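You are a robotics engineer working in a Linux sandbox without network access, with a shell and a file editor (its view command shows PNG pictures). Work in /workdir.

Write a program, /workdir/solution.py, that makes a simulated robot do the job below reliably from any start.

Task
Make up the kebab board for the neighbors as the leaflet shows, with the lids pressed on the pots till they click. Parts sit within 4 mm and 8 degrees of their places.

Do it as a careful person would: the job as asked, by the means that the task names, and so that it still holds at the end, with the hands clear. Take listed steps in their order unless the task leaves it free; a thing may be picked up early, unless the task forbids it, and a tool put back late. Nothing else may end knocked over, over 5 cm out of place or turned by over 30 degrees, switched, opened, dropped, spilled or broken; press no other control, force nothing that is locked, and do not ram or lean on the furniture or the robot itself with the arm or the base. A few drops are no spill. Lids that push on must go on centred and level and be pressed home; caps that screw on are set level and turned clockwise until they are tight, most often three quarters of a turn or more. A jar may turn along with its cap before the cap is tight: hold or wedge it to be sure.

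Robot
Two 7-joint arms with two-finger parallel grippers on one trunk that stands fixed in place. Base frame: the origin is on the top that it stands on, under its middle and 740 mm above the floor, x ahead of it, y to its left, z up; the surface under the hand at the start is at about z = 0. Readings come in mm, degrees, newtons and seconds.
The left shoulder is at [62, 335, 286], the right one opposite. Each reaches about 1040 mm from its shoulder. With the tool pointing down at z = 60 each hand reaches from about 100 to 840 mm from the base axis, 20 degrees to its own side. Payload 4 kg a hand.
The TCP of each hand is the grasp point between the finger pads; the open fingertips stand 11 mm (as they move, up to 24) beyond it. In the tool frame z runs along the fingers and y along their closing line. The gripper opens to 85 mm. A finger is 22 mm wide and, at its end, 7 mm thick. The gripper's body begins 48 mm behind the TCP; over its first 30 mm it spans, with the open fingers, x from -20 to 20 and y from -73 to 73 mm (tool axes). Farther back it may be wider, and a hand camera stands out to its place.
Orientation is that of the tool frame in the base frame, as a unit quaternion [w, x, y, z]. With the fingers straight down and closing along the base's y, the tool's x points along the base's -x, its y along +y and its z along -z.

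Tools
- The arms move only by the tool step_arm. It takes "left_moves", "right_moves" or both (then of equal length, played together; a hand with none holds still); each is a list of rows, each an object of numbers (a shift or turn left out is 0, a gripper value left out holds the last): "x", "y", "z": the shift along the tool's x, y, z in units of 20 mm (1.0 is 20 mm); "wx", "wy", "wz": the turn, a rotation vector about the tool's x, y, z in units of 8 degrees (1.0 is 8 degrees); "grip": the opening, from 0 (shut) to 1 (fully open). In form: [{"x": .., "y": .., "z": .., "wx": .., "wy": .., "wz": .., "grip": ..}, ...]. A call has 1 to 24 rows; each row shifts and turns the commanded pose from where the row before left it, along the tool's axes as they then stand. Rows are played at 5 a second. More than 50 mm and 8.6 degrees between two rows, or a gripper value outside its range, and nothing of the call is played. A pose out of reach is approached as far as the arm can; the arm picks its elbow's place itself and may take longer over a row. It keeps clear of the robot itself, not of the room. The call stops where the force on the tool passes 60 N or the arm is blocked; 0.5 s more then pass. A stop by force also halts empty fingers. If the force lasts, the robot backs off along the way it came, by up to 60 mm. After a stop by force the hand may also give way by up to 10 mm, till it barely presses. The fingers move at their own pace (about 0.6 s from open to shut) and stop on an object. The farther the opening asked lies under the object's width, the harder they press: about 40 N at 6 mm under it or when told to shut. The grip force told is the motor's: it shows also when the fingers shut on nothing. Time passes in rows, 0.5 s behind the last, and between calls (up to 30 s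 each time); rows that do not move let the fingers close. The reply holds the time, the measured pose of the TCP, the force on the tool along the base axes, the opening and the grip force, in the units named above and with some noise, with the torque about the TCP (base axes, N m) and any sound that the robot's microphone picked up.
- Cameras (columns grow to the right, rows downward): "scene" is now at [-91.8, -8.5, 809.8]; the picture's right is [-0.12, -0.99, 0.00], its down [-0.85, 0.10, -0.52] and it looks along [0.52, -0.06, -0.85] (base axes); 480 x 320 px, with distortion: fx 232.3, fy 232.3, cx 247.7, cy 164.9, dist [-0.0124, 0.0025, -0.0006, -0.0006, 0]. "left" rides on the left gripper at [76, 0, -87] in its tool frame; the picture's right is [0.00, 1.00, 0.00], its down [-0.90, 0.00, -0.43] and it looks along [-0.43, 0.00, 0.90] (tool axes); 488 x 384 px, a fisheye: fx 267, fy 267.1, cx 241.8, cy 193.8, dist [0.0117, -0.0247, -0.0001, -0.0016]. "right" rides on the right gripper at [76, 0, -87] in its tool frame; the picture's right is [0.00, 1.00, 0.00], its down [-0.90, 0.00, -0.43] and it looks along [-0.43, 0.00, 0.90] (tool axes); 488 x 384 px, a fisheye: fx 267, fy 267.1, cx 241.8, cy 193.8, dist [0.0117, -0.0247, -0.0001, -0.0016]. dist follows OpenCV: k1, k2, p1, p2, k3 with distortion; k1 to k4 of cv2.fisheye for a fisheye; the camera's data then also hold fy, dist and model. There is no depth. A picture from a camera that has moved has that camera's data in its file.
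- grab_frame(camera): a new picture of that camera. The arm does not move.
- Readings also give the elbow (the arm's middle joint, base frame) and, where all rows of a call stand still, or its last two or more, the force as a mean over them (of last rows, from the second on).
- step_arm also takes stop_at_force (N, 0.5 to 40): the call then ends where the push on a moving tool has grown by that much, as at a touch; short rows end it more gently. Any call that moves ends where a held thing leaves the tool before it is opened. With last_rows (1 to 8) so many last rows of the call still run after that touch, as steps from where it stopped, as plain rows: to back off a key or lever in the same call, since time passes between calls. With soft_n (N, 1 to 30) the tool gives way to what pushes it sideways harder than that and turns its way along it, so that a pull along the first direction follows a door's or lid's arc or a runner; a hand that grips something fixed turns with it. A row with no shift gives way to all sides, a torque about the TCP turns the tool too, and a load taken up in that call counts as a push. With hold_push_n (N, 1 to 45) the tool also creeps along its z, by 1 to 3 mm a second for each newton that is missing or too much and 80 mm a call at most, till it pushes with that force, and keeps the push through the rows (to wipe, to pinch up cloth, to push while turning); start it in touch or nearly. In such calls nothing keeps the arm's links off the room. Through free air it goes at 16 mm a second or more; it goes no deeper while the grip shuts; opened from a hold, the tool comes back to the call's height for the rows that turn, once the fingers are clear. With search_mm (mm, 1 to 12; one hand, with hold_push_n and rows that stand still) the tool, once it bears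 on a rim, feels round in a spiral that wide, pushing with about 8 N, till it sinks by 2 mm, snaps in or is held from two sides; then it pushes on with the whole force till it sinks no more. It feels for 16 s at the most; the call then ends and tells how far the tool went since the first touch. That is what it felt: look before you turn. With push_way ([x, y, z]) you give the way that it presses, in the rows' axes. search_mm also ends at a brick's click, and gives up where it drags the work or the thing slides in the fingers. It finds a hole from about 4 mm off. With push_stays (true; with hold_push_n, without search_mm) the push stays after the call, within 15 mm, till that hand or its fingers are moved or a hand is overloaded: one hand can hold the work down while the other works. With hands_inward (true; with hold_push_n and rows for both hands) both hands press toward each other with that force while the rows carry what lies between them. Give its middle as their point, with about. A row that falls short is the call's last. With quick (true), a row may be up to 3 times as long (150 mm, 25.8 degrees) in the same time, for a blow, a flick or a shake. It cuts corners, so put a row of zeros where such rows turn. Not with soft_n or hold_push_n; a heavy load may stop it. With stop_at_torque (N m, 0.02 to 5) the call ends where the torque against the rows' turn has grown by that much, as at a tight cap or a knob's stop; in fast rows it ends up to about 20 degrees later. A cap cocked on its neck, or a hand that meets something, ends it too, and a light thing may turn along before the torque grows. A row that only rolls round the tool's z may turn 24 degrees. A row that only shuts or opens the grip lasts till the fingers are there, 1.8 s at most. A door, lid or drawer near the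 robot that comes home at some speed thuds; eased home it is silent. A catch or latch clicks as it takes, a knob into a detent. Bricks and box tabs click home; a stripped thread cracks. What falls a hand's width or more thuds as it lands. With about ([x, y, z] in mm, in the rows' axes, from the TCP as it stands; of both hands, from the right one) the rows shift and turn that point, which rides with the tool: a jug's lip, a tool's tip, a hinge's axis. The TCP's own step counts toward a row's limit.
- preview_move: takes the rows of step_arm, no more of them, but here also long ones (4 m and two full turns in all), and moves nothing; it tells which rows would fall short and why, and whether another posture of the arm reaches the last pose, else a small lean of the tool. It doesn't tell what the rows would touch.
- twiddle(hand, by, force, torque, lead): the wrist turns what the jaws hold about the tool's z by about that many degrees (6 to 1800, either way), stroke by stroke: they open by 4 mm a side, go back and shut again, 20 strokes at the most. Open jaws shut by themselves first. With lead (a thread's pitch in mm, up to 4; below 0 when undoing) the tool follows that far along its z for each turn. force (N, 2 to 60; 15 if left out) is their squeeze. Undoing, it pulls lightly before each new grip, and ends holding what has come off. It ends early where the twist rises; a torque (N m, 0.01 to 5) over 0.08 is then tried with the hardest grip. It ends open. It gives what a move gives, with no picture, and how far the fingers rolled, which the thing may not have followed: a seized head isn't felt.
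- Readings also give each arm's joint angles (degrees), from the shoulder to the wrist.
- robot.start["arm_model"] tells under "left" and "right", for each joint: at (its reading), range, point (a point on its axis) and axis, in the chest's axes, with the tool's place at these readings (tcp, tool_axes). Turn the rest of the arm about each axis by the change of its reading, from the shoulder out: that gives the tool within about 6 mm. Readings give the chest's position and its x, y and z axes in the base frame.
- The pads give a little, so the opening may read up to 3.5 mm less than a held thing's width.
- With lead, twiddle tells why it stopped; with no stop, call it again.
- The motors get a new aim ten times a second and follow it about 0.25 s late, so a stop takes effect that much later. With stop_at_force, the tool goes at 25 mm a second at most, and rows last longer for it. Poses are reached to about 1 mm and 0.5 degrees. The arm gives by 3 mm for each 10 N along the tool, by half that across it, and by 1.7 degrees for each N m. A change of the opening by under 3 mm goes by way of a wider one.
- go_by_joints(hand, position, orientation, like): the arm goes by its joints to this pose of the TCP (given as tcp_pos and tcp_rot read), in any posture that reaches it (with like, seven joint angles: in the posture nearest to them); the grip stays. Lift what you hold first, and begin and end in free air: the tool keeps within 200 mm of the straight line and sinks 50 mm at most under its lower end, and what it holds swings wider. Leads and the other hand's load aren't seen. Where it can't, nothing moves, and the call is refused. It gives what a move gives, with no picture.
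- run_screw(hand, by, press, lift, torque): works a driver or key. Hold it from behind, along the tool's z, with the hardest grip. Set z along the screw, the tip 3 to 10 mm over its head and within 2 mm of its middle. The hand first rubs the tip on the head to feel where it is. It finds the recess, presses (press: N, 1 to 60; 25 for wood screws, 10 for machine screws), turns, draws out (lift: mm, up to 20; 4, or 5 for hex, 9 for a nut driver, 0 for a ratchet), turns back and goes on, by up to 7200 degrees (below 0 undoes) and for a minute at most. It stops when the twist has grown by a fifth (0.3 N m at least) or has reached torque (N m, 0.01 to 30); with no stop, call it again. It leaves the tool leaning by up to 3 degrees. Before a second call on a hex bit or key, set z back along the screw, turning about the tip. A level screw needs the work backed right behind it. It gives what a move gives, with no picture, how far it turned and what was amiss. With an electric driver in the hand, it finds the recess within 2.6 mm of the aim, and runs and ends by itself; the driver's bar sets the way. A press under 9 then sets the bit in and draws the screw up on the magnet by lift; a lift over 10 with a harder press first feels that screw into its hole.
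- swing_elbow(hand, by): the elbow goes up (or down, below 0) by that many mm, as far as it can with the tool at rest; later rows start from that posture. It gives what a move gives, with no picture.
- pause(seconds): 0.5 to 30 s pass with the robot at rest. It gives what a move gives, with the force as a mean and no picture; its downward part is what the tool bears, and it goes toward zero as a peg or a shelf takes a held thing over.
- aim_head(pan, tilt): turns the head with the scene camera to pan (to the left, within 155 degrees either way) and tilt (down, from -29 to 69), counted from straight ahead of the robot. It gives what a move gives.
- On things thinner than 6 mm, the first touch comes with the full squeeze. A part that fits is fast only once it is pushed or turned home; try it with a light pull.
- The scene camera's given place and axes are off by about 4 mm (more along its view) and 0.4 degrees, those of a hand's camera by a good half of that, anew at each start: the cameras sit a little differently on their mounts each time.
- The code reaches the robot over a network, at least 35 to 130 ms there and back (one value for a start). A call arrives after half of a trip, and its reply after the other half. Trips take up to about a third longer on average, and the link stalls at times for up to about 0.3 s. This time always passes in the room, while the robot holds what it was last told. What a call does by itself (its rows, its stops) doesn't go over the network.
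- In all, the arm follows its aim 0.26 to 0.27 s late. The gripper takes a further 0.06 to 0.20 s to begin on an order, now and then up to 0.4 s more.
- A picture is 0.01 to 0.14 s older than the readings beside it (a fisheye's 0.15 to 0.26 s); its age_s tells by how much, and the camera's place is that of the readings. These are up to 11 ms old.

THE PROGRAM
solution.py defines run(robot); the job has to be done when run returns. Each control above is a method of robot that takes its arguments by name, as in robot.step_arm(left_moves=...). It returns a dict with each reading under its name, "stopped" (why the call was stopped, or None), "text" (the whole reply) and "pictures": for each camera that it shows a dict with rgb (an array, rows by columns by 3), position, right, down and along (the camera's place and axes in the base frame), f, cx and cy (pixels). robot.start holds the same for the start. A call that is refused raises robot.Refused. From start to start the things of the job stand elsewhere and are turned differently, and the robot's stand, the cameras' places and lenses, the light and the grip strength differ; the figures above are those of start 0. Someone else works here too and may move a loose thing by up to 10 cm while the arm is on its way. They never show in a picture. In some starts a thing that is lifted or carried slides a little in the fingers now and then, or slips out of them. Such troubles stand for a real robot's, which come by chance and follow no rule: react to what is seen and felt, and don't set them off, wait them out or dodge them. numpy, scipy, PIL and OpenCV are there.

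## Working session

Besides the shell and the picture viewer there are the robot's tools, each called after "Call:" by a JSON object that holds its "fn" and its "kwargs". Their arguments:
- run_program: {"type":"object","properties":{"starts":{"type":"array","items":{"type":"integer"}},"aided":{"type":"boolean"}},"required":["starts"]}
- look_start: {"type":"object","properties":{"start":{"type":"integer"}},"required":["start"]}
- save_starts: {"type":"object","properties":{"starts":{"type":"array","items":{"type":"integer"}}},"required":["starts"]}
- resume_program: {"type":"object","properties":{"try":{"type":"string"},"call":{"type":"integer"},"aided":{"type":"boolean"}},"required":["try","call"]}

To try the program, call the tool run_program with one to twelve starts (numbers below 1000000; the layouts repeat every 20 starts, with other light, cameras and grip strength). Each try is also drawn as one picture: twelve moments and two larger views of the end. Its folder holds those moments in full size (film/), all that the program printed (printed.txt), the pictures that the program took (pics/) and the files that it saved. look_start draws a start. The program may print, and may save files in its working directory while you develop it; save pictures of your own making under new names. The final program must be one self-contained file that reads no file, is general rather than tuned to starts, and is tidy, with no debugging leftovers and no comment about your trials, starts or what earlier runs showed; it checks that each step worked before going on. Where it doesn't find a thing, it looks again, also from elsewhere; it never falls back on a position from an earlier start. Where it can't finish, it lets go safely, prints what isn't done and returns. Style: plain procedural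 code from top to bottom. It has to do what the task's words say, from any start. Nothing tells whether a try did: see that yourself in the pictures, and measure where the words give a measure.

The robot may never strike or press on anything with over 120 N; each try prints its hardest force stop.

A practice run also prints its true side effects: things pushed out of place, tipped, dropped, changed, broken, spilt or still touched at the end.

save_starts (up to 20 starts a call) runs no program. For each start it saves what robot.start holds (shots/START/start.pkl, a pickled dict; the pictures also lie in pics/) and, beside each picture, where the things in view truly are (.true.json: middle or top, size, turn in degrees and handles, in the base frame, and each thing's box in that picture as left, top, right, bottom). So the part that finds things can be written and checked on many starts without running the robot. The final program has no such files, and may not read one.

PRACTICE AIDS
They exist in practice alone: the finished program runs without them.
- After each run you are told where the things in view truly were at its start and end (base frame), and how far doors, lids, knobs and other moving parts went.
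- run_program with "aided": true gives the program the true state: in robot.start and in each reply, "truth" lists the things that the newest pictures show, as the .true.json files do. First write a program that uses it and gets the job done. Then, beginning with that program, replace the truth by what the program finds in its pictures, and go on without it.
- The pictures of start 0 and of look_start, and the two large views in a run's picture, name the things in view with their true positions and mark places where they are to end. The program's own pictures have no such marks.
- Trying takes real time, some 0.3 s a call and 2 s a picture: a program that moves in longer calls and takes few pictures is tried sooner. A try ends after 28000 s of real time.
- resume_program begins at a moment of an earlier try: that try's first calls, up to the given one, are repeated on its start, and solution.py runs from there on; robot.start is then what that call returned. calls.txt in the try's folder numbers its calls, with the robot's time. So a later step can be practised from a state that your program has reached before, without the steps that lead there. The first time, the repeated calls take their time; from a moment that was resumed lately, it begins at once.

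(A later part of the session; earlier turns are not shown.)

```bash
cd /workdir; cat dev/calib0.py; echo ------; cat dev/t4.py; echo ------; cat dev/t7.py; echo -----; cat dev/show.py; echo ----; cat solution.py
```

```text
import sys; sys.path.insert(0,'dev')
from cam import *
import pickle
from scipy.spatial.transform import Rotation as Rot
from scipy.optimize import least_squares
from scipy import ndimage as ndi
np.set_printoptions(precision=2,suppress=True,linewidth=170)
def quatR(q): return Rot.from_quat([q[1],q[2],q[3],q[0]]).as_matrix()
def fixed(pic,c):
    A=np.array([pic['right'],pic['down'],pic['along']]).T
    B=A@Rot.from_rotvec(np.radians(c[3:6])).as_matrix()
    q=dict(pic,position=pic['position']+A@c[:3],right=B[:,0],down=B[:,1],along=B[:,2])
    if len(c)>6: q['f']=pic['f']*(1+c[6]/100); q['fy']=pic['fy']*(1+c[6]/100)
    return q
def rect(u,v,a,b,na,nb):
    P=[];N=[]
    for s in (-1,1):
        for t in np.linspace(-1,1,na): P.append((u+t*(a-3),v+s*b)); N.append((0,s))
        for t in np.linspace(-1,1,nb)*(nb>1): P.append((u+s*a,v+t*(b-3))); N.append((s,0))
    return P,N
def model(m):
    gu,gv,gl,gw,pu,pv,pr,su,sv,sl,sw,bl,bw=m
    P=[];N=[];K=[]
    def add(p,n,k): P.extend(p);N.extend(n);K.extend([k]*len(p))
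    for s in (-1,1): add(*rect(gu,s*gv,gl/2,gw/2,20,2),0)
    for s in (-1,0,1):
        a=np.arange(20)*np.pi/10; n=np.stack([np.cos(a),np.sin(a)],1)
        add(n*pr+(pu,s*pv),n,1); add(*rect(su,s*sv,sl/2,sw/2,4,2),2)
    add(*rect(0,0,bl/2,bw/2,30,16),3)
    return np.array(P),np.array(N),np.array(K)
def world(b,m):
    P,N,K=model(m); a=np.radians(b[2]); E=np.array([[np.cos(a),np.sin(a),0],[-np.sin(a),np.cos(a),0]])
    return P@E+(b[0],b[1],b[3]),N@E,K
m0=np.array([-92,75,193.2,9.2,60,72,24.7,152,72,27,11.5,400,220.]); b0=np.array([334,-17,-89,28.])
def measure(pic,b,m,reach):
    P,N,K=world(b,m); T=np.cross(N,[0,0,1])
    uv=project(pic,P); t=project(pic,P+T)-uv; t/=np.linalg.norm(t,axis=1)[:,None]+1e-9
    n=np.stack([t[:,1],-t[:,0]],1); n*=np.sign(((project(pic,P+N)-uv)*n).sum(1))[:,None]
    s=np.arange(-reach-1,reach+1.01,0.25)
    G=uv[:,None,None]+s[None,:,None,None]*n[:,None,None]+np.array([-1,0,1.])[None,None,:,None]*t[:,None,None]
    im=pic['rgb'].astype(np.float32)
    prof=np.stack([ndi.map_coordinates(im[...,c],[G[...,1],G[...,0]],order=3,mode='nearest').mean(2) for c in range(3)],-1)
    f=prof[...,0]*np.where(K==3,-1,1)[:,None]
    g=ndi.gaussian_filter1d(f,2,axis=1,order=1)*4
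    i=np.argmax(g[:,4:-4],1)+4; r=np.arange(len(i))
    a,bb,c=g[r,i-1],g[r,i],g[r,i+1]
    off=s[i]+0.25*0.5*(a-c)/np.minimum(a-2*bb+c,-1e-6)
    ok=(bb>6)&(i>4)&(i<len(s)-5)&(uv[:,0]>8)&(uv[:,0]<480)&(uv[:,1]>8)&(uv[:,1]<376)&(np.hypot(uv[:,0]-242,uv[:,1]-194)<265)
    ok&=~((uv[:,1]>225))
    ok&=~((K==3)&(((pic['position']-P)*N).sum(1)>0))
    return ok,uv+off[:,None]*n,n
------
exec(open('dev/calib0.py').read())
m0=np.array([-92,75,194.3,9.6,60,72,24.63,152.2,72,26.7,11.9,400,220.])
AN=np.array([[0,1,0],[-0.9026,0,-0.4305],[-0.4305,0,0.9026]]).T
for h in ('left','right'):
  D=[pickle.load(open(f'runs/005_start0/{h}{i}.pkl','rb')) for i in range(15)]
  for d in D:
    pic=d['pic'];R=quatR(d['r'][h+'_tcp_rot']); A=np.array([pic['right'],pic['down'],pic['along']]).T
    print(R.T@(pic['position']-np.array(d['r'][h+'_tcp_pos'])), 'base:',pic['position']-(d['r'][h+'_tcp_pos']+R@[76,0,-87]),np.degrees(Rot.from_matrix(A@AN.T@R.T).as_rotvec()))
  for src in ('cam','tcp'):
    pics=[]
    for d in D:
        pic=d['pic']
        if src=='tcp':
            R=quatR(d['r'][h+'_tcp_rot']); A=R@AN
            pic=dict(pic,position=d['r'][h+'_tcp_pos']+R@[76,0,-87],right=A[:,0],down=A[:,1],along=A[:,2])
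        pics.append(pic)
    c=np.zeros(6);b=b0.copy();m=m0
    for reach in (6,4,2,2):
        M=[measure(fixed(p,c),b,m,reach) for p in pics]
        def res(x,split=False):
            c,b=x[:6],x[6:]; P,N,K=world(b,m)
            r=[((project(fixed(p,c),P[ok])-q[ok])*n[ok]).sum(1) for p,(ok,q,n) in zip(pics,M)]
            return r if split else np.concatenate(r)
        x=least_squares(res,np.r_[c,b],loss='soft_l1',f_scale=0.3).x; c,b=x[:6],x[6:]
    print(h,src,'c',c,'b',b)
    print(np.array([np.median(np.abs(r)) if len(r) else 0 for r in res(x,True)]))
    out=[]
    for p,(ok,q,n),d in zip(pics,M,D):
        def res(x):
            P,N,K=world(x,m); return ((project(fixed(p,c),P[ok])-q[ok])*n[ok]).sum(1)
        o=least_squares(res,b,loss='soft_l1',f_scale=0.3); out.append(o.x-b)
    print(np.array(out).T)
------
exec(open('dev/calib0.py').read())
for n in ['kebheld0','kebover0','kebin0','kebheld1','kebheld2','kebin3','potheld0','lidheld0','pitain2']:
    d=pickle.load(open(f'runs/006_start0/{n}.pkl','rb'))
    print(n,[(t['name'][:5],t['centre'],t['tilt']) for t in d['truth'] if n[:3] in t['name']])
AN=np.array([[0,1,0],[-0.9026,0,-0.4305],[-0.4305,0,0.9026]]).T
def blocks(gap):
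    tip=np.interp(gap,[0,30,45,60,72,85],[23.9,23.6,21.9,19,15.6,10.9]); g=gap/2
    out=[]
    for s in (-1,1):
        for x,yz in ((11,[(g,tip),(g+7.5,tip),(g+15,tip-20),(g+15,tip-42),(g,tip-42)]),(19,[(g+1,tip-41),(g+13,tip-40),(g+30,tip-47),(66,tip-84),(66,-100),(7,-100),(7,-76)])):
            out.append(np.array([(a*x,s*y,z) for a in (-1,1) for y,z in yz]))
    out.append(np.array([(x,y,z) for x in (-36,36) for y in (-30,30) for z in (-70,-100)]))
    return out
ims=[]
for g in (85,60,30,8):
    d=pickle.load(open(f'runs/005_start0/leftgap{g}.pkl','rb')); 
    pic=fixed(dict(d['pic'],position=np.array([76,0,-87.]),right=AN[:,0],down=AN[:,1],along=AN[:,2]),np.array([0.92,-0.02,-0.6,-0.37,0.41,0.25]))
    im=cv2.resize((255*(pic['rgb']/255.)**0.6).astype(np.uint8),None,fx=2,fy=2)
    for b in blocks(g):
        P=(b[:,None]+(b[None]-b[:,None])*np.linspace(0,1,4)[:,None,None,None]).reshape(-1,3)
        cv2.polylines(im,[cv2.convexHull((project(pic,P)*2+.5).astype(np.int32))],True,(0,255,0))
    ims.append(im[380:][::-1,::-1])
cv2.imwrite('out/a.png',np.vstack([np.hstack(ims[:2]),np.hstack(ims[2:])])[:,:,::-1])
-----
import sys,pickle,cv2,numpy as np
d=sys.argv[1]; sc=float(sys.argv[2]); nc=int(sys.argv[3]); names=sys.argv[4:]
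ims=[]
for n in names:
    if n.endswith('.png'): im=cv2.imread(f'{d}/{n}')
    else: im=pickle.load(open(f'{d}/{n}.pkl','rb'))['pic']['rgb'][:,:,::-1]
    if im.shape[0]==384: im=im[::-1,::-1]
    c=np.zeros((384,488,3),np.uint8); c[:im.shape[0],:im.shape[1]]=im[:384,:488]
    im=cv2.resize(c,None,fx=sc,fy=sc,interpolation=cv2.INTER_CUBIC)
    cv2.putText(im,n[-16:],(5,15),0,0.5,(0,255,255),1); ims.append(im)
while len(ims)%nc: ims.append(ims[0]*0)
cv2.imwrite('out/a.png',np.vstack([np.hstack(ims[i:i+nc]) for i in range(0,len(ims),nc)]))
----
import numpy as np, cv2, pickle, os
from scipy.spatial.transform import Rotation as Rot
np.set_printoptions(precision=2,suppress=True,linewidth=170)
S={}; CMD={}
def quatR(q): return Rot.from_quat([q[1],q[2],q[3],q[0]]).as_matrix()
def note(r):
    S['r']=r; return r
def pose(h):
    r=S['r']; return np.array(r[h+'_tcp_pos'],float),quatR(r[h+'_tcp_rot'])
def init(robot):
    S['robot']=robot; note(robot.start)
    for h in ('left','right'): CMD[h]=pose(h)
def down(yaw=0,tilt=0):
    R=np.array([[-1,0,0],[0,1,0],[0,0,-1.]])
    return Rot.from_euler('z',yaw,degrees=True).as_matrix()@Rot.from_euler('y',-tilt,degrees=True).as_matrix()@R
def rows_to(p0,R0,p1,R1,step=40,turn=8,grip=None):
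    rv=Rot.from_matrix(R0.T@R1).as_rotvec()
    n=max(1,int(np.ceil(np.linalg.norm(p1-p0)/step)),int(np.ceil(np.degrees(np.linalg.norm(rv))/turn)))
    rows=[];R=R0
    for i in range(n):
        d=R.T@(p1-p0)/n/20; w=np.degrees(rv)/n/8
        row=dict(x=d[0],y=d[1],z=d[2],wx=w[0],wy=w[1],wz=w[2])
        row={k:float(v) for k,v in row.items()}
        if grip is not None: row['grip']=grip
        rows.append(row); R=R@Rot.from_rotvec(rv/n).as_matrix()
    return rows
def extra(r):
    return [l for l in r['text'].split('\n') if not l.startswith(('t:','left_','right_','chest','head','left joints allow','right joints allow'))]
def move(h,p,R=None,step=40,grip=None,quiet=False,**kw):
    p0,R0=CMD[h]; p=np.array(p,float)
    if R is None: R=R0
    rows=rows_to(p0,R0,p,R,step=step,grip=grip)
    CMD[h]=(p,R)
    for i in range(0,len(rows),24):
        r=note(S['robot'].step_arm(**{h+'_moves':rows[i:i+24]},**kw))
        if r['stopped']: CMD[h]=pose(h); break
    p1,R1=pose(h)
    if not quiet: print(h,'t',r['t'],'to',p,'err',p1-p,np.degrees(Rot.from_matrix(R1@R.T).as_rotvec()),np.round(r[h+'_joint angles']).astype(int),'F',r[h+'_ft_force'],'gap',r[h+'_finger_gap'],r[h+'_grip_force'],*extra(r))
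    return r
def fine(h,p,R=None,n=3):
    p=np.array(p,float)
    if R is None: R=CMD[h][1]
    move(h,p,R,quiet=True); E=[]
    for i in range(n+1):
        p1,R1=pose(h); E.append((np.round(p1-p,1).tolist(),round(float(np.degrees(Rot.from_matrix(R1@R.T).magnitude())),2)))
        if i<n: move(h,CMD[h][0]+p-p1,R@R1.T@CMD[h][1],quiet=True)
    print('fine',h,p,E)
def grip(h,gap):
    r=note(S['robot'].step_arm(**{h+'_moves':[dict(grip=gap/85)]}))
    print('grip',h,gap,'t',r['t'],r[h+'_finger_gap'],r[h+'_grip_force'],r[h+'_ft_force'],*extra(r)); return r
def snap(cam,name,wait=True):
    if wait: note(S['robot'].pause(seconds=0.5))
    r=S['robot'].grab_frame(camera=cam)
    pic=r['pictures'][cam]
    pickle.dump(dict(pic=pic,truth=r.get('truth'),r={k:v for k,v in S['r'].items() if k!='pictures'}),open(name+'.pkl','wb'))
    return pic
B=np.array([333.8,-17.2]); BY=-89.42
def bp(u,v,z):
    a=np.radians(BY); return np.array([B[0]+u*np.cos(a)-v*np.sin(a),B[1]+u*np.sin(a)+v*np.cos(a),z])
def pick(h,c,yaw,z,gap,shut=0,zup=150):
    move(h,[c[0],c[1],zup],down(yaw),grip=gap/85,quiet=True)
    move(h,[c[0],c[1],z+25],quiet=True)
    move(h,[c[0],c[1],z],step=8)
    grip(h,shut)
    off=pose(h)[0]-c
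    move(h,[c[0],c[1],z+30],step=8); move(h,[c[0],c[1],zup])
    return off
def settle(h,p,R=None):
    move(h,p,R,quiet=True); note(S['robot'].pause(seconds=1))
def run(robot):
    init(robot); T=robot.start['truth']
    get=lambda n:[t for t in T if n in t['name']]
    move('right',[400,-480,300]); h='left'
    for i,(t,v) in enumerate(zip(get('rest'),(75,-75))):
        pick(h,np.array(t['centre']),t['yaw']+180,54,28)
        snap(h,'restheld%d'%i)
        move(h,[400,300,170],quiet=True)
        settle(h,bp(-92,v,90),down(BY+180)); snap(h,'restover%d'%i)
        move(h,bp(-92,v,40),step=3,stop_at_force=10)
        grip(h,28); move(h,bp(-92,v,170)); snap(h,'restin%d'%i)
    for i,(t,u) in enumerate(zip(get('kebab'),(-17,-67,-117,-167))):
        pick(h,np.array(t['centre']),t['yaw'],29,42,shut=[0,0,22,24][i])
        snap(h,'kebheld%d'%i)
        settle(h,bp(u,0,90),down(BY+90)); snap(h,'kebover%d'%i)
        move(h,bp(u,0,50),step=3,stop_at_force=4)
        grip(h,42); move(h,bp(u,0,170)); snap(h,'kebin%d'%i)
    move(h,[400,400,300]); h='right'
    for i,(n,v) in enumerate((('rice',-72),('tzatziki',0),('harissa',72))):
        t=get(n)[0]
        pick(h,np.array(t['centre']),[0,-90,-60][i],42,70)
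        snap(h,'potheld%d'%i)
        settle(h,bp(60,v,85),down(BY+90)); snap(h,'potover%d'%i)
        move(h,bp(60,v,45),step=3,stop_at_force=6)
        grip(h,66); move(h,bp(60,v,170)); snap(h,'potin%d'%i)
    for i,(t,v) in enumerate(zip(get('lid')[:2],(-72,0))):
        pick(h,np.array(t['centre']),0,22,75)
        snap(h,'lidheld%d'%i)
        move(h,[450,-350,170],quiet=True)
        settle(h,bp(60,v,100),down(BY+90)); snap(h,'lidover%d'%i)
        move(h,bp(60,v,55),step=3,stop_at_force=5)
        if i==1:
            grip(h,72); move(h,bp(60,v,120)); snap(h,'lidlaid%d'%i); grip(h,44); move(h,bp(60,v,55),step=3,stop_at_force=5)
        for k in range(10):
            move(h,CMD[h][0]-[0,0,1.5])
        move(h,CMD[h][0]+[0,0,10])
        if i==0: grip(h,72)
        move(h,bp(60,v,170)); snap(h,'lidin%d'%i)
    for i,(t,v) in enumerate(zip(get('pita'),(72,0,-72))):
        pick(h,np.array(t['centre']),t['yaw'],80,30,zup=190)
        snap(h,'pitaheld%d'%i)
        settle(h,bp(152.2,v,150),down(BY)); snap(h,'pitaover%d'%i)
        move(h,bp(152.2,v,60),step=3,stop_at_force=6)
        grip(h,30); move(h,bp(152.2,v,190)); snap(h,'pitain%d'%i)
    move(h,[400,-480,300]); snap('scene','scene')
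```

View /workdir/start0/pics/000_scene.png

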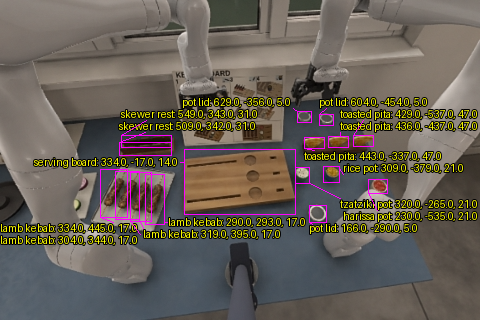

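View /workdir/out/sheet_scene_0.png

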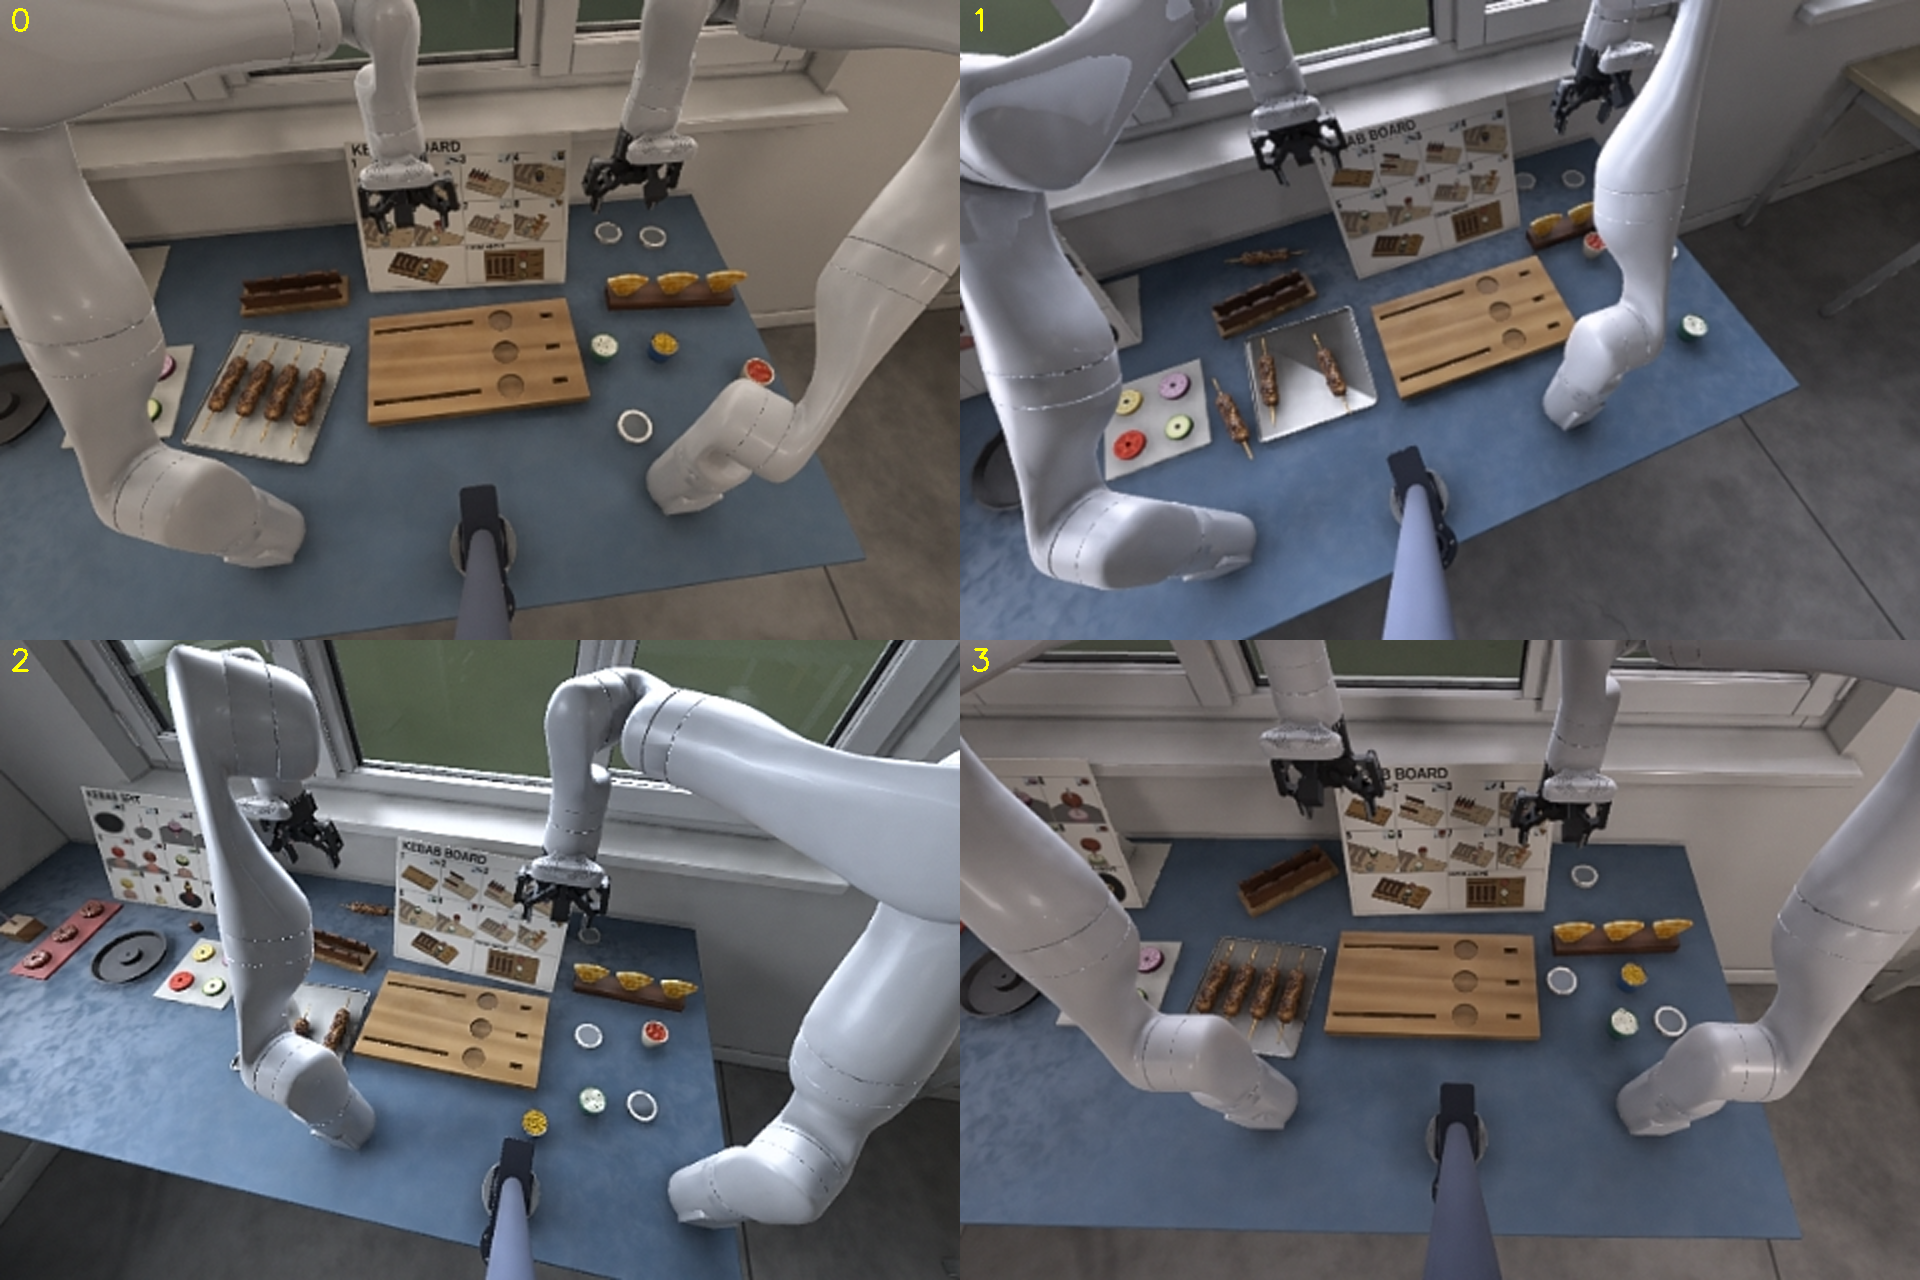

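```bash
cd /workdir; python3 -c "
import json
t=json.load(open('shots/0/pics/000_scene.true.json'))
for x in (t if isinstance(t,list) else t.get('things',t)): print(x)
"; ls runs/004_start0 runs/006_start0 | head -120; cat runs/006_start0/printed.txt | cut -c1-260 | head -150
```

```text
{'name': 'serving board', 'centre': [334.0, -17.0, 14.0], 'size': [400.0, 220.0, 28.0], 'yaw': -89.0, 'tilt': 0, 'foot_top_z': [0.0, 28.0], 'box': [184, 149, 295, 214]}
{'name': 'skewer rest', 'centre': [509.0, 342.0, 31.0], 'size': [192.0, 8.0, 46.0], 'yaw': -88.0, 'tilt': 0, 'foot_top_z': [8.0, 54.0], 'box': [119, 142, 171, 155]}
{'name': 'skewer rest', 'centre': [549.0, 343.0, 31.0], 'size': [192.0, 8.0, 46.0], 'yaw': -88.0, 'tilt': 0, 'foot_top_z': [8.0, 54.0], 'box': [121, 135, 171, 147]}
{'name': 'lamb kebab', 'centre': [334.0, 445.0, 17.0], 'size': [200.0, 30.0, 27.0], 'yaw': -18.0, 'tilt': 0, 'foot_top_z': [4.0, 31.0], 'box': [100, 169, 127, 217]}
{'name': 'lamb kebab', 'centre': [319.0, 395.0, 17.0], 'size': [200.0, 30.0, 27.0], 'yaw': -17.0, 'tilt': 0, 'foot_top_z': [4.0, 31.0], 'box': [115, 171, 139, 219]}
{'name': 'lamb kebab', 'centre': [304.0, 344.0, 17.0], 'size': [200.0, 30.0, 27.0], 'yaw': -15.0, 'tilt': 0, 'foot_top_z': [4.0, 31.0], 'box': [130, 172, 151, 221]}
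{'name': 'lamb kebab', 'centre': [290.0, 293.0, 17.0], 'size': [200.0, 30.0, 27.0], 'yaw': -14.0, 'tilt': 0, 'foot_top_z': [4.0, 31.0], 'box': [145, 174, 164, 224]}
{'name': 'rice pot', 'centre': [309.0, -379.0, 21.0], 'size': [53.0, 53.0, 42.0], 'yaw': -59.0, 'tilt': 0, 'foot_top_z': [0.0, 42.0], 'box': [323, 166, 339, 182]}
{'name': 'toasted pita', 'centre': [443.0, -337.0, 47.0], 'size': [76.0, 9.0, 75.0], 'yaw': -94.0, 'tilt': 0, 'foot_top_z': [10.0, 85.0], 'box': [304, 137, 324, 148]}
{'name': 'tzatziki pot', 'centre': [320.0, -265.0, 21.0], 'size': [53.0, 53.0, 42.0], 'yaw': 80.0, 'tilt': 0, 'foot_top_z': [0.0, 42.0], 'box': [295, 167, 309, 183]}
{'name': 'toasted pita', 'centre': [436.0, -437.0, 47.0], 'size': [76.0, 9.0, 75.0], 'yaw': -94.0, 'tilt': 0, 'foot_top_z': [10.0, 85.0], 'box': [328, 136, 348, 147]}
{'name': 'harissa pot', 'centre': [230.0, -535.0, 21.0], 'size': [53.0, 53.0, 42.0], 'yaw': 30.0, 'tilt': 0, 'foot_top_z': [0.0, 42.0], 'box': [368, 179, 387, 193]}
{'name': 'toasted pita', 'centre': [429.0, -537.0, 47.0], 'size': [76.0, 9.0, 75.0], 'yaw': -94.0, 'tilt': 0, 'foot_top_z': [10.0, 85.0], 'box': [353, 135, 373, 146]}
{'name': 'pot lid', 'centre': [604.0, -454.0, 5.0], 'size': [59.0, 58.0, 10.0], 'yaw': 135.0, 'tilt': 0, 'foot_top_z': [0.0, 10.0], 'box': [319, 114, 333, 125]}
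{'name': 'pot lid', 'centre': [629.0, -356.0, 5.0], 'size': [59.0, 58.0, 10.0], 'yaw': -111.0, 'tilt': 0, 'foot_top_z': [0.0, 10.0], 'box': [297, 111, 311, 122]}
{'name': 'pot lid', 'centre': [166.0, -290.0, 5.0], 'size': [59.0, 58.0, 10.0], 'yaw': 64.0, 'tilt': 0, 'foot_top_z': [0.0, 10.0], 'box': [309, 205, 326, 222]}
runs/004_start0:
above.pkl
board00.pkl
board01.pkl
board10.pkl
board11.pkl
board20.pkl
board21.pkl
board30.pkl
board31.pkl
board40.pkl
board41.pkl
boardtop.pkl
calls.txt
film
film.png
final.pkl
keb0.pkl
keb1.pkl
keb2.pkl
lid0.pkl
lid1.pkl
pics
pita0.pkl
pita1.pkl
pot0.pkl
pot1.pkl
printed.txt
rest0.pkl
rest1.pkl
rest2.pkl
s3.pkl
s7.pkl
s8.pkl
solution.py

runs/006_start0:
calls.txt
film
film.png
kebheld0.pkl
kebheld1.pkl
kebheld2.pkl
kebheld3.pkl
kebin0.pkl
kebin1.pkl
kebin2.pkl
kebin3.pkl
kebover0.pkl
kebover1.pkl
kebover2.pkl
kebover3.pkl
lidheld0.pkl
lidheld1.pkl
lidin0.pkl
lidin1.pkl
lidlaid1.pkl
lidover0.pkl
lidover1.pkl
pics
pitaheld0.pkl
pitaheld1.pkl
pitaheld2.pkl
pitain0.pkl
pitain1.pkl
pitain2.pkl
pitaover0.pkl
pitaover1.pkl
pitaover2.pkl
potheld0.pkl
potheld1.pkl
potheld2.pkl
potin0.pkl
potin1.pkl
potin2.pkl
potover0.pkl
potover1.pkl
potover2.pkl
printed.txt
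restheld0.pkl
restheld1.pkl
restin0.pkl
restin1.pkl
restover0.pkl
restover1.pkl
scene.pkl
solution.py
right t 1.8 to [ 400. -480.  300.] err [-0.5 -1.6 -0.5] [ 0.34 -0.23  0.  ] [-77  44 -99  96  43  92 156] F [-1.3, 0.2, -0.4] gap 85.4 0.1
left t 7.2 to [509. 342.  54.] err [ 0.1 -0.4 -0.1] [-0.    0.16  0.19] [  0  38   2 105  -2  37  92] F [-0.2, -0.4, 0.6] gap 28.0 0.0
grip left 0 t 8.4 8.1 39.6 [0.4, 0.7, -0.5]
left t 9.8 to [509. 342.  84.] err [-0.6 -0.6  0.5] [-0.    0.16  0.27] [  0  35   2 104  -2  41  91] F [-0.7, 0.0, -0.3] gap 8.1 39.8
left t 11.0 to [509. 342. 150.] err [-0.4  0.1 -0.1] [-0.    0.16  0.27] [  0  29   2 100  -1  52  91] F [-0.6, 0.2, -0.9] gap 8.1 39.6
left t 21.8 to [407.86  75.55  40.  ] err [ 0.84  0.65 22.9 ] [-0.08  0.24 -0.09] [ 35  36  -1 108   0  36  53] F [0.5, 0.6, 1.6] gap 8.1 40.3 stopped in row 13 (left hand): the force on the tool changed by as much as was asked; the commanded pose now lies on 
grip left 28 t 22.8 28.0 0.1 [0.3, -0.2, 0.4]
left t 24.8 to [407.86  75.55 170.  ] err [-1.66 -1.25 -0.8 ] [0. 0. 0.] [ 35  25  -2 102   1  53  52] F [0.3, 0.2, 0.6] gap 28.0 0.1
left t 32.2 to [549. 343.  54.] err [-1.6  0.3  0.9] [-0.08 -0.08  0.11] [ 0 42  2 97 -3 41 92] F [-0.1, 1.5, 0.2] gap 28.0 0.1
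grip left 0 t 33.4 7.8 39.4 [-0.5, 0.3, -0.4]
left t 34.8 to [549. 343.  84.] err [-1.4 -0.3  1.6] [-0.08 -0.08  0.11] [ 0 38  2 96 -2 46 91] F [-0.5, -0.2, -0.6] gap 7.8 39.3
left t 35.8 to [549. 343. 150.] err [-1.3  0.   0.4] [-0.08 -0.08  0.11] [ 0 33  2 92 -2 55 91] F [0.1, -0.4, -0.3] gap 7.8 39.5
left t 46.3 to [257.87  74.04  40.  ] err [-0.37 -0.54 22.8 ] [-0.08 -0.24  0.07] [ 49  28  -4 128   6  24  31] F [-0.1, 0.9, -0.3] gap 7.8 39.5 stopped in row 12 (left hand): the force on the tool changed by as much as was asked; the commanded pose now lies o
grip left 28 t 47.3 27.9 0.0 [-0.3, 0.3, 0.2]
left t 48.5 to [257.87  74.04 170.  ] err [-0.57 -0.24  0.2 ] [-0.16 -0.16  0.16] [ 46  13  -8 120   3  46  34] F [-1.1, -0.4, -0.1] gap 27.9 0.0
left t 55.8 to [334. 445.  29.] err [-0.8 -0.8  0.8] [ 0.1  -0.13  0.05] [-63  50 -60 133  73  44 147] F [0.1, -0.4, -0.3] gap 41.9 0.0
grip left 0 t 57.0 29.3 39.9 [0.1, 0.7, 0.6]
left t 58.4 to [334. 445.  59.] err [-0.5 -0.6  0.9] [ 0.21 -0.15  0.05] [-67  46 -65 132  65  46 153] F [-0.2, 0.2, -0.8] gap 29.3 39.9
left t 59.6 to [334. 445. 150.] err [-0.9 -0.7  0.5] [ 0.21 -0.15  0.05] [-79  42 -86 125  50  62 164] F [0.8, -0.2, -1.6] gap 29.3 39.4
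left t 69.2 to [333.63  -0.2   50.  ] err [ 0.07 -0.3  18.2 ] [ 0.34 -0.23 -0.12] [ 18  48 -52 107  49  51  85] F [-0.4, 0.0, 0.7] gap 29.3 39.9 stopped in row 9 (left hand): the force on the tool changed by as much as was asked; the commanded pose now lies on
grip left 42 t 70.2 42.1 0.0 [0.7, 0.7, 0.3]
left t 71.5 to [333.63  -0.2  170.  ] err [-0.63  0.5  -0.4 ] [-0.11 -0.   -0.  ] [ 13  39 -60 101  38  64  94] F [-0.5, -1.0, 0.3] gap 41.7 0.0
left t 78.1 to [319. 395.  29.] err [-2.6 -0.1 -1.7] [-0.19  0.26  0.09] [-57  51 -63 138  77  45 130] F [-0.3, 0.4, -0.1] gap 41.7 0.1
grip left 0 t 79.8 29.3 39.5 [-0.8, 0.4, 0.8]
left t 81.2 to [319. 395.  59.] err [-2.2 -0.3 -0.9] [-0.08  0.24  0.09] [-61  47 -69 137  68  48 137] F [0.4, -0.8, -1.8] gap 29.3 39.7
left t 82.4 to [319. 395. 150.] err [-2.   0.2 -0.9] [-0.08  0.24  0.2 ] [-74  39 -88 130  47  59 154] F [-0.4, -1.5, -0.9] gap 29.3 39.9
left t 91.5 to [333.12  49.8   50.  ] err [-0.22 -0.2  15.9 ] [-0.23  0.11 -0.01] [ 11  45 -52 114  50  46  86] F [-1.2, 0.7, 1.7] gap 29.3 39.9 stopped in row 10 (left hand): the force on the tool changed by as much as was asked; the commanded pose now lies o
grip left 42 t 92.7 42.2 0.1 [1.0, 0.3, 0.3]
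left t 94.0 to [333.12  49.8  170.  ] err [ 0.08  1.2  -0.2 ] [-0.11 -0.11  0.11] [  3  36 -64 108  37  60  97] F [0.1, 0.4, 0.2] gap 42.2 0.0
left t 100.1 to [304. 344.  29.] err [-1.2  0.3  0.4] [0.03 0.23 0.3 ] [-44  47 -59 142  79  39 114] F [0.2, 0.2, -0.1] gap 41.7 0.0
grip left 22 t 101.8 29.3 38.7 [-0.2, -0.4, 0.7]
left t 103.2 to [304. 344.  59.] err [-1.6  0.8  0.6] [0.01 0.11 0.3 ] [-49  42 -65 141  68  41 124] F [0.0, 0.2, 0.5] gap 29.3 38.5
left t 104.6 to [304. 344. 150.] err [-1.   0.3 -0.4] [0.03 0.23 0.18] [-66  34 -88 133  44  55 144] F [0.8, 0.2, -0.5] gap 29.3 38.4
left t 113.1 to [332.62  99.79  50.  ] err [-0.52 -0.19 17.6 ] [-0.12  0.11  0.45] [  4  42 -53 121  51  43  89] F [-0.6, 1.9, 0.3] gap 29.3 39.1 stopped in row 9 (left hand): the force on the tool changed by as much as was asked; the commanded pose now lies o
grip left 42 t 114.3 42.1 0.0 [-0.2, -0.6, 1.0]
left t 115.7 to [332.62  99.79 170.  ] err [ 0.58  0.61 -0.2 ] [-0.11 -0.12 -0.11] [ -6  32 -66 114  36  58 102] F [-0.3, -0.2, -0.3] gap 42.1 0.0
left t 121.2 to [290. 293.  29.] err [1.2 0.5 0.9] [ 0.11 -0.01 -0.25] [-28  42 -52 144  80  32 101] F [0.2, -0.4, -1.1] gap 42.1 0.2
grip left 24 t 122.8 29.2 23.1 [-0.9, 0.2, -0.4]
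left t 124.2 to [290. 293.  59.] err [1.3 0.8 0.6] [ 0.23 -0.03 -0.25] [-34  37 -59 143  66  35 113] F [0.9, -0.1, -0.9] gap 29.2 23.3
left t 125.4 to [290. 293. 150.] err [0.8 0.8 0.9] [ 0.11 -0.01 -0.25] [-56  29 -87 135  39  51 137] F [-0.6, 0.6, -0.9] gap 29.2 23.4
left t 133.5 to [332.11 149.79  50.  ] err [ 0.39 -0.29 18.5 ] [ 0.46 -0.11 -0.12] [ -3  39 -52 126  51  40  94] F [-0.5, 0.4, 0.0] gap 29.2 23.0 stopped in row 9 (left hand): the force on the tool changed by as much as was asked; the commanded pose now lies o
grip left 42 t 134.7 41.9 0.0 [-0.1, 0.2, 0.2]
left t 135.9 to [332.11 149.79 170.  ] err [-0.41  0.61  0.2 ] [-0.23 -0.12 -0.12] [-16  29 -68 118  33  55 110] F [-0.5, -0.1, 0.4] gap 41.9 0.0
left t 139.3 to [400. 400. 300.] err [ 1.7  1.4 -2. ] [-0.57  0.11 -0.11] [-71  31 -90 100  32  82 155] F [-0.8, -0.7, 0.1] gap 41.9 0.1
right t 143.8 to [ 309. -379.   42.] err [-0.3 -1.2  0. ] [0.11 0.   0.  ] [-57  52 -70 140  76  49 110] F [-0.4, 0.4, 0.4] gap 70.0 0.1
grip right 0 t 145.5 52.2 39.8 [-0.6, -0.2, -0.5]
right t 146.9 to [ 309. -379.   72.] err [-0.6 -1.1 -0.1] [0. 0. 0.] [-61  48 -76 138  67  51 117] F [-0.2, 0.9, -2.2] gap 52.2 39.8
right t 147.9 to [ 309. -379.  150.] err [-0.2 -1.6  0.4] [0.11 0.   0.  ] [-73  41 -92 132  49  61 131] F [-0.6, 0.1, -1.8] gap 52.2 40.6
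right t 156.8 to [262.41 -77.93  45.  ] err [-0.91 -1.27 16.2 ] [ 0.11  0.   -0.12] [ 11  43 -58 127  58  43  71] F [0.1, -0.4, 1.7] gap 52.2 39.7 stopped in row 10 (right hand): the force on the tool changed by as much as was asked; the commanded pose now lie
grip right 66 t 158.0 66.2 0.0 [0.5, -0.9, -0.1]
right t 159.2 to [262.41 -77.93 170.  ] err [ 0.49 -0.57  0.  ] [ 0.12 -0.11 -0.  ] [ -2  33 -75 119  38  58  87] F [0.5, 0.5, 0.0] gap 66.2 0.1
right t 166.1 to [ 320. -265.   42.] err [0.2 0.  0.7] [-0.16  0.16 -0.  ] [ -9  32 -31 138  50  21  25] F [0.1, -0.4, -0.5] gap 70.1 0.0
grip right 0 t 167.8 52.0 40.2 [-0.7, -0.7, -0.1]
right t 169.3 to [ 320. -265.   72.] err [0.8 0.1 1.1] [-0.24  0.08 -0.  ] [-17  28 -40 136  41  28  33] F [0.3, 0.0, -0.7] gap 52.0 39.9
right t 170.3 to [ 320. -265.  150.] err [0.7 0.6 0.6] [-0.16  0.16 -0.  ] [-34  18 -58 129  22  43  51] F [-0.5, -0.6, -1.3] gap 52.0 39.7
right t 179.9 to [334.41 -77.2   45.  ] err [ 0.49  0.1  16.8 ] [-0.34 -0.23 -0.01] [  4  48 -59 118  57  50  83] F [-0.2, 0.0, 0.3] gap 52.0 39.7 stopped in row 10 (right hand): the force on the tool changed by as much as was asked; the commanded pose now lie
grip right 66 t 180.9 67.0 0.1 [0.2, 0.7, 0.3]
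right t 182.1 to [334.41 -77.2  170.  ] err [ 1.09 -0.2   0.5 ] [0.46 0.12 0.  ] [ -4  38 -72 110  42  63  96] F [-0.8, -0.1, 0.0] gap 67.0 0.0
right t 188.9 to [ 230. -535.   42.] err [ 0.2  0.9 -1.6] [0.11 0.2  0.1 ] [-94  50 -66 138  74  47  92] F [-0.6, -0.1, 0.6] gap 70.7 0.0
grip right 0 t 190.6 52.5 39.8 [-0.2, 0.3, 0.0]
right t 192.0 to [ 230. -535.   72.] err [ 1.1  0.2 -0.7] [0.11 0.2  0.1 ] [-98  46 -72 136  65  49  99] F [0.5, 0.3, -1.5] gap 52.5 39.6
right t 193.0 to [ 230. -535.  150.] err [ 1.6 -0.9  0.4] [ 0.11  0.2  -0.  ] [-110   40  -88  129   48   60  113] F [-0.2, -1.2, -1.4] gap 52.5 39.3
right t 203.1 to [406.4  -76.47  45.  ] err [-0.3  -0.03 14.5 ] [0.23 0.12 0.11] [ -1  55 -63 107  59  58  92] F [-0.2, 0.1, 0.3] gap 52.5 39.8 stopped in row 11 (right hand): the force on the tool changed by as much as was asked; the commanded pose now lies o
grip right 66 t 204.1 65.9 0.1 [0.6, 0.1, -0.7]
right t 205.3 to [406.4  -76.47 170.  ] err [0.1  0.77 0.8 ] [ 0.12 -0.11 -0.11] [ -6  46 -72 100  47  70 102] F [1.3, -1.4, 0.0] gap 65.9 0.0
right t 212.0 to [ 604. -454.   22.] err [ 0.3  0.4 -0.5] [-0.11  0.23  0.34] [-42  71 -65  80  65  71 151] F [0.5, 0.0, 0.2] gap 75.0 0.0
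grip right 0 t 213.5 58.8 39.4 [1.0, 0.1, 0.2]
right t 214.9 to [ 604. -454.   52.] err [-0.3  0.6  0.1] [-0.11  0.23 -0.23] [-42  68 -66  80  63  73 152] F [-0.2, 0.2, 0.6] gap 58.8 39.7
right t 216.3 to [ 604. -454.  150.] err [0.9 0.9 0.6] [-0.11  0.23 -0.23] [-42  61 -71  74  56  82 156] F [0.4, 0.4, 0.7] gap 58.8 39.5
right t 227.0 to [262.41 -77.93  55.  ] err [ 0.39  0.63 20.2 ] [ 0.34  0.23 -0.01] [  8  43 -62 126  56  46  72] F [-0.3, -0.2, 0.2] gap 58.8 40.2 heard: snap stopped in row 10 (right hand): the force on the tool changed by as much as was asked; the commanded
right t 227.8 to [262.8 -77.3  73.7] err [0.  0.  1.5] [0. 0. 0.] [  8  43 -62 126  56  46  72] F [-0.9, -0.9, 3.9] gap 58.8 39.5
right t 228.6 to [262.8 -77.3  72.2] err [0.  0.  2.9] [ 0.   -0.11  0.11] [  8  43 -62 126  56  46  72] F [-1.1, -1.5, 8.4] gap 58.8 39.5
right t 229.4 to [262.8 -77.3  70.7] err [0.  0.  4.4] [ 0.   -0.11  0.11] [  8  43 -62 126  56  46  72] F [-0.7, -1.8, 11.2] gap 58.8 39.9
right t 230.2 to [262.8 -77.3  69.2] err [0.1 0.  5.8] [ 0.12 -0.23  0.11] [  8  43 -62 126  57  46  72] F [-1.6, -4.2, 17.6] gap 58.8 39.9
right t 231.0 to [262.8 -77.3  67.7] err [0.1 0.  7.1] [ 0.   -0.23  0.11] [  8  43 -62 126  57  46  72] F [-2.6, -3.8, 20.3] gap 58.4 39.6
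right t 231.8 to [262.8 -77.3  66.2] err [0.2 0.1 8.5] [ 0.   -0.23  0.11] [  9  43 -62 126  57  46  72] F [-3.2, -5.2, 21.3] gap 58.4 39.2
right t 232.6 to [262.8 -77.3  64.7] err [0.4 0.3 9.1] [-0.23 -0.35  0.23] [  9  43 -62 126  57  46  72] F [-2.7, -4.6, 25.5] gap 58.4 39.7
right t 233.4 to [262.8 -77.3  63.2] err [0.5 0.5 9.4] [-0.23 -0.35  0.23] [  9  43 -62 126  57  46  72] F [-2.3, -3.8, 26.4] gap 58.4 39.4
right t 234.2 to [262.8 -77.3  61.7] err [0.7 0.4 8.5] [-0.23 -0.35  0.23] [  9  44 -61 126  57  46  71] F [-0.6, -3.5, 23.9] gap 58.4 38.1
right t 235.0 to [262.8 -77.3  60.2] err [ 0.7  0.5 10. ] [-0.23 -0.46  0.11] [  9  43 -61 126  58  46  71] F [-0.1, -2.3, 27.9] gap 58.4 38.0
right t 235.8 to [262.8 -77.3  70.2] err [-0.2 -0.5  0.2] [-0.11 -0.23 -0.  ] [  9  43 -61 127  57  46  71] F [0.1, 0.0, 0.2] gap 58.4 37.9
grip right 72 t 236.8 71.9 0.0 [0.1, 0.0, 0.2]
right t 238.0 to [262.41 -77.93 170.  ] err [-0.51  0.93  0.8 ] [ 0.   -0.23  0.11] [ -2  34 -77 119  40  59  85] F [-0.2, 0.2, 0.4] gap 71.9 0.1
right t 245.0 to [ 629. -356.   22.] err [-0.1 -0.4  3.2] [-0.23 -0.23 -0.23] [-31  70 -63  78  63  70 142] F [0.5, 0.0, 0.0] gap 74.5 0.0
grip right 0 t 246.4 0.1 28.6 [-0.2, 0.6, 0.4]
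right t 247.8 to [ 629. -356.   52.] err [-0.7  0.1  3.3] [-0.34 -0.23 -0.23] [-31  67 -64  77  61  72 143] F [0.0, -0.5, 1.3] gap 0.1 28.2
right t 249.2 to [ 629. -356.  150.] err [-0.3  0.7  4.6] [-0.23 -0.34 -0.23] [-31  60 -70  71  56  82 147] F [0.6, 0.4, 0.3] gap 0.1 27.7
right t 259.9 to [334.41 -77.2   55.  ] err [ 0.49  0.8  29.8 ] [-0.34 -0.23  0.11] [  2  47 -64 116  55  54  85] F [-0.6, 0.1, 0.6] gap 0.1 28.7 stopped in row 7 (right hand): the force on the tool changed by as much as was asked; the commanded pose now lies 
grip right 72 t 262.1 72.1 0.1 [0.5, 0.1, -0.7]
right t 262.8 to [334.41 -77.2  120.  ] err [-1.01 -1.1   0.2 ] [ 0.   -0.11  0.  ] [ -1  44 -68 115  50  58  88] F [0.4, 0.1, -0.4] gap 72.1 0.0
grip right 44 t 265.3 43.6 0.2 [-1.1, 0.2, 0.2]
right t 268.7 to [334.41 -77.2   55.  ] err [-0.01 -0.8  27.8 ] [0.11 0.   0.11] [  2  47 -63 117  55  53  85] F [-0.9, -0.7, 0.3] gap 43.6 0.1 stopped in row 14 (right hand): the force on the tool changed by as much as was asked; the commanded pose now lies o
right t 269.6 to [334.4 -78.   81.3] err [0.1 0.3 1.4] [0. 0. 0.] [  2  47 -63 117  55  53  85] F [-1.1, -0.6, 4.3] gap 44.0 0.1
right t 270.4 to [334.4 -78.   79.8] err [0.  0.2 2.8] [0.11 0.   0.  ] [  2  47 -63 117  55  53  85] F [-1.4, -0.4, 7.1] gap 44.0 0.5
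right t 271.2 to [334.4 -78.   78.3] err [0.  0.2 4.2] [0.11 0.   0.  ] [  2  47 -63 117  55  53  85] F [-1.9, 0.0, 8.6] gap 44.4 1.5
right t 272.1 to [334.4 -78.   76.8] err [0.  0.4 5.6] [0.11 0.   0.  ] [  2  47 -63 117  55  53  85] F [-1.8, -1.0, 14.6] gap 44.7 3.7
right t 272.9 to [334.4 -78.   75.3] err [0.  0.3 7.1] [ 0.   -0.11  0.  ] [  2  47 -63 117  55  53  84] F [-1.5, -1.4, 17.9] gap 45.2 4.2
right t 273.7 to [334.4 -78.   73.8] err [0.  0.4 8.5] [ 0.   -0.11  0.  ] [  2  47 -63 117  55  53  84] F [-3.1, -2.0, 19.5] gap 45.2 5.8
right t 274.5 to [334.4 -78.   72.3] err [0.  0.6 9.8] [-0.11 -0.12 -0.  ] [  2  47 -63 117  55  53  84] F [-3.1, -2.9, 24.7] gap 46.1 6.8
right t 275.8 to [334.4 -78.   70.8] err [-0.1  0.6 11.4] [-0.11 -0.46 -0.11] [  2  47 -63 117  55  53  84] F [-2.8, -3.3, 27.5] gap 45.4 8.7
right t 276.7 to [334.4 -78.   69.3] err [ 0.   0.8 12.8] [-0.11 -0.23 -0.11] [  2  47 -63 117  55  53  84] F [-4.0, -4.0, 31.7] gap 46.0 10.3
right t 277.5 to [334.4 -78.   67.8] err [ 0.   1.3 14.4] [-0.23 -0.23 -0.11] [  2  47 -63 117  55  53  84] F [-3.4, -5.2, 34.5] gap 46.0 11.2
right t 278.3 to [334.4 -78.   77.8] err [0.  0.8 4.7] [ 0.12 -0.11 -0.11] [  2  47 -63 117  55  53  85] F [-1.5, -0.9, 14.1] gap 44.0 3.4
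right t 279.3 to [334.41 -77.2  170.  ] err [  0.79   0.5  -68.7 ] [ 0.23 -0.11 -0.23] [  1  45 -65 116  52  55  87] F [-0.3, 1.1, 1.5] gap 46.2 1.5 stopped in row 3 (right hand): the held thing left the tool; the commanded pose is now the measured one
right t 286.4 to [ 443. -337.   80.] err [-0.1 -0.7  0.3] [0.08 0.08 0.03] [-32  38 -44 115  39  42  50] F [0.9, -0.8, -0.5] gap 30.2 0.0
grip right 0 t 287.6 9.2 40.3 [0.7, -1.0, -0.3]
right t 289.0 to [ 443. -337.  110.] err [-0.2 -0.4  0.6] [0.08 0.08 0.03] [-34  35 -47 114  35  46  53] F [-0.7, -0.2, -0.4] gap 9.2 39.3
right t 290.0 to [ 443. -337.  190.] err [-0.8 -0.7  0.2] [0.08 0.08 0.03] [-40  28 -54 107  26  58  61] F [0.7, -0.7, -0.8] gap 9.2 39.8
right t 301.2 to [ 407.34 -168.66   60.  ] err [-0.84 -0.54 20.4 ] [-0.24 -0.24  0.07] [ -4  38 -42 116  39  42  28] F [0.1, 0.1, 0.5] gap 9.2 39.2 stopped in row 24 (right hand): the force on the tool changed by as much as was asked; the commanded pose now li
grip right 30 t 302.4 30.2 0.0 [1.1, 0.4, 0.1]
right t 303.7 to [ 407.34 -168.66  190.  ] err [ 0.56 -0.44  0.4 ] [ 0.08 -0.08  0.  ] [-13  27 -53 107  26  58  40] F [0.0, -0.2, -0.6] gap 30.2 0.0
right t 311.0 to [ 436. -437.   80.] err [ 0.8 -0.2 -0.4] [0.17 0.32 0.19] [-45  39 -43 114  38  43  66] F [-0.1, -0.3, -0.2] gap 30.2 0.2
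grip right 0 t 312.2 9.2 39.8 [-0.2, -0.8, 0.3]
right t 313.6 to [ 436. -437.  110.] err [ 0.4 -0.2 -0.9] [0.17 0.32 0.19] [-48  36 -46 112  35  47  69] F [0.3, 0.6, 0.0] gap 9.2 39.9
right t 314.6 to [ 436. -437.  190.] err [ 1.5 -0.7 -1.9] [0.17 0.32 0.19] [-53  29 -52 105  26  59  76] F [0.0, 1.1, 0.2] gap 9.2 39.7
right t 326.4 to [ 335.34 -169.39   60.  ] err [ 0.66 -0.51 19.7 ] [-0.    0.32  0.07] [ -1  32 -41 127  38  34  22] F [0.3, 0.6, -0.9] gap 9.2 39.9 stopped in row 24 (right hand): the force on the tool changed by as much as was asked; the commanded pose now l
grip right 30 t 327.6 30.1 0.1 [-0.2, -0.3, -0.2]
right t 328.8 to [ 335.34 -169.39  190.  ] err [-0.14 -1.21  0.5 ] [ 0.16 -0.32 -0.08] [-16  19 -57 118  19  53  39] F [0.7, -0.4, 0.2] gap 30.1 0.2
right t 336.8 to [ 429. -537.   80.] err [-0.9 -0.5 -1. ] [-0.01 -0.16  0.11] [-56  40 -40 108  36  45  82] F [0.4, 0.2, -0.1] gap 30.1 0.1
grip right 0 t 338.2 9.2 39.6 [0.3, -0.2, 0.0]
right t 339.7 to [ 429. -537.  110.] err [-1.2 -0.6  0.1] [-0.01 -0.16  0.11] [-58  38 -43 106  33  49  85] F [-0.6, 0.2, 0.1] gap 9.2 40.0
right t 340.9 to [ 429. -537.  190.] err [-1.8  0.3 -0.7] [-0.01 -0.16  0.11] [-63  31 -50 100  27  61  90] F [-0.1, 0.9, -0.2] gap 9.2 39.7
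right t 354.2 to [ 263.34 -170.12   60.  ] err [-1.64 -1.18 19.4 ] [-0.16 -0.16 -0.09] [  7  25 -40 138  38  27  12] F [-0.1, -2.0, 2.6] gap 9.2 40.0 stopped in row 2 (right hand): the force on the tool changed by as much as was asked; the commanded pose now l
grip right 30 t 355.4 30.0 0.1 [-0.7, 0.8, -0.5]
right t 356.7 to [ 263.34 -170.12  190.  ] err [-0.24  0.42 -1.1 ] [ 0.08 -0.08  0.  ] [-18   9 -61 127  10  49  41] F [-0.5, 0.2, 0.1] gap 30.0 0.1
right t 361.2 to [ 400. -480.  300.] err [ 2.4  2.3 -1.8] [ 0.08  0.08 -0.  ] [-57  14 -41  96   9  74 104] F [-0.5, -1.1, 0.6] gap 30.0 0.0
```

```bash
cd /workdir; python3 dev/show.py runs/004_start0 1.0 4 boardtop keb0 keb1 keb2 rest0 rest1 rest2 lid0 lid1 pita0 pita1 pot0 ; cp out/a.png out/b.png; python3 dev/show.py runs/006_start0 1.0 4 restheld0 restover1 kebheld0 kebover2 potheld0 potover1 potin2 lidheld0 lidover0 lidin0 pitaheld0 pitaover1
```

```text
(no output)
```

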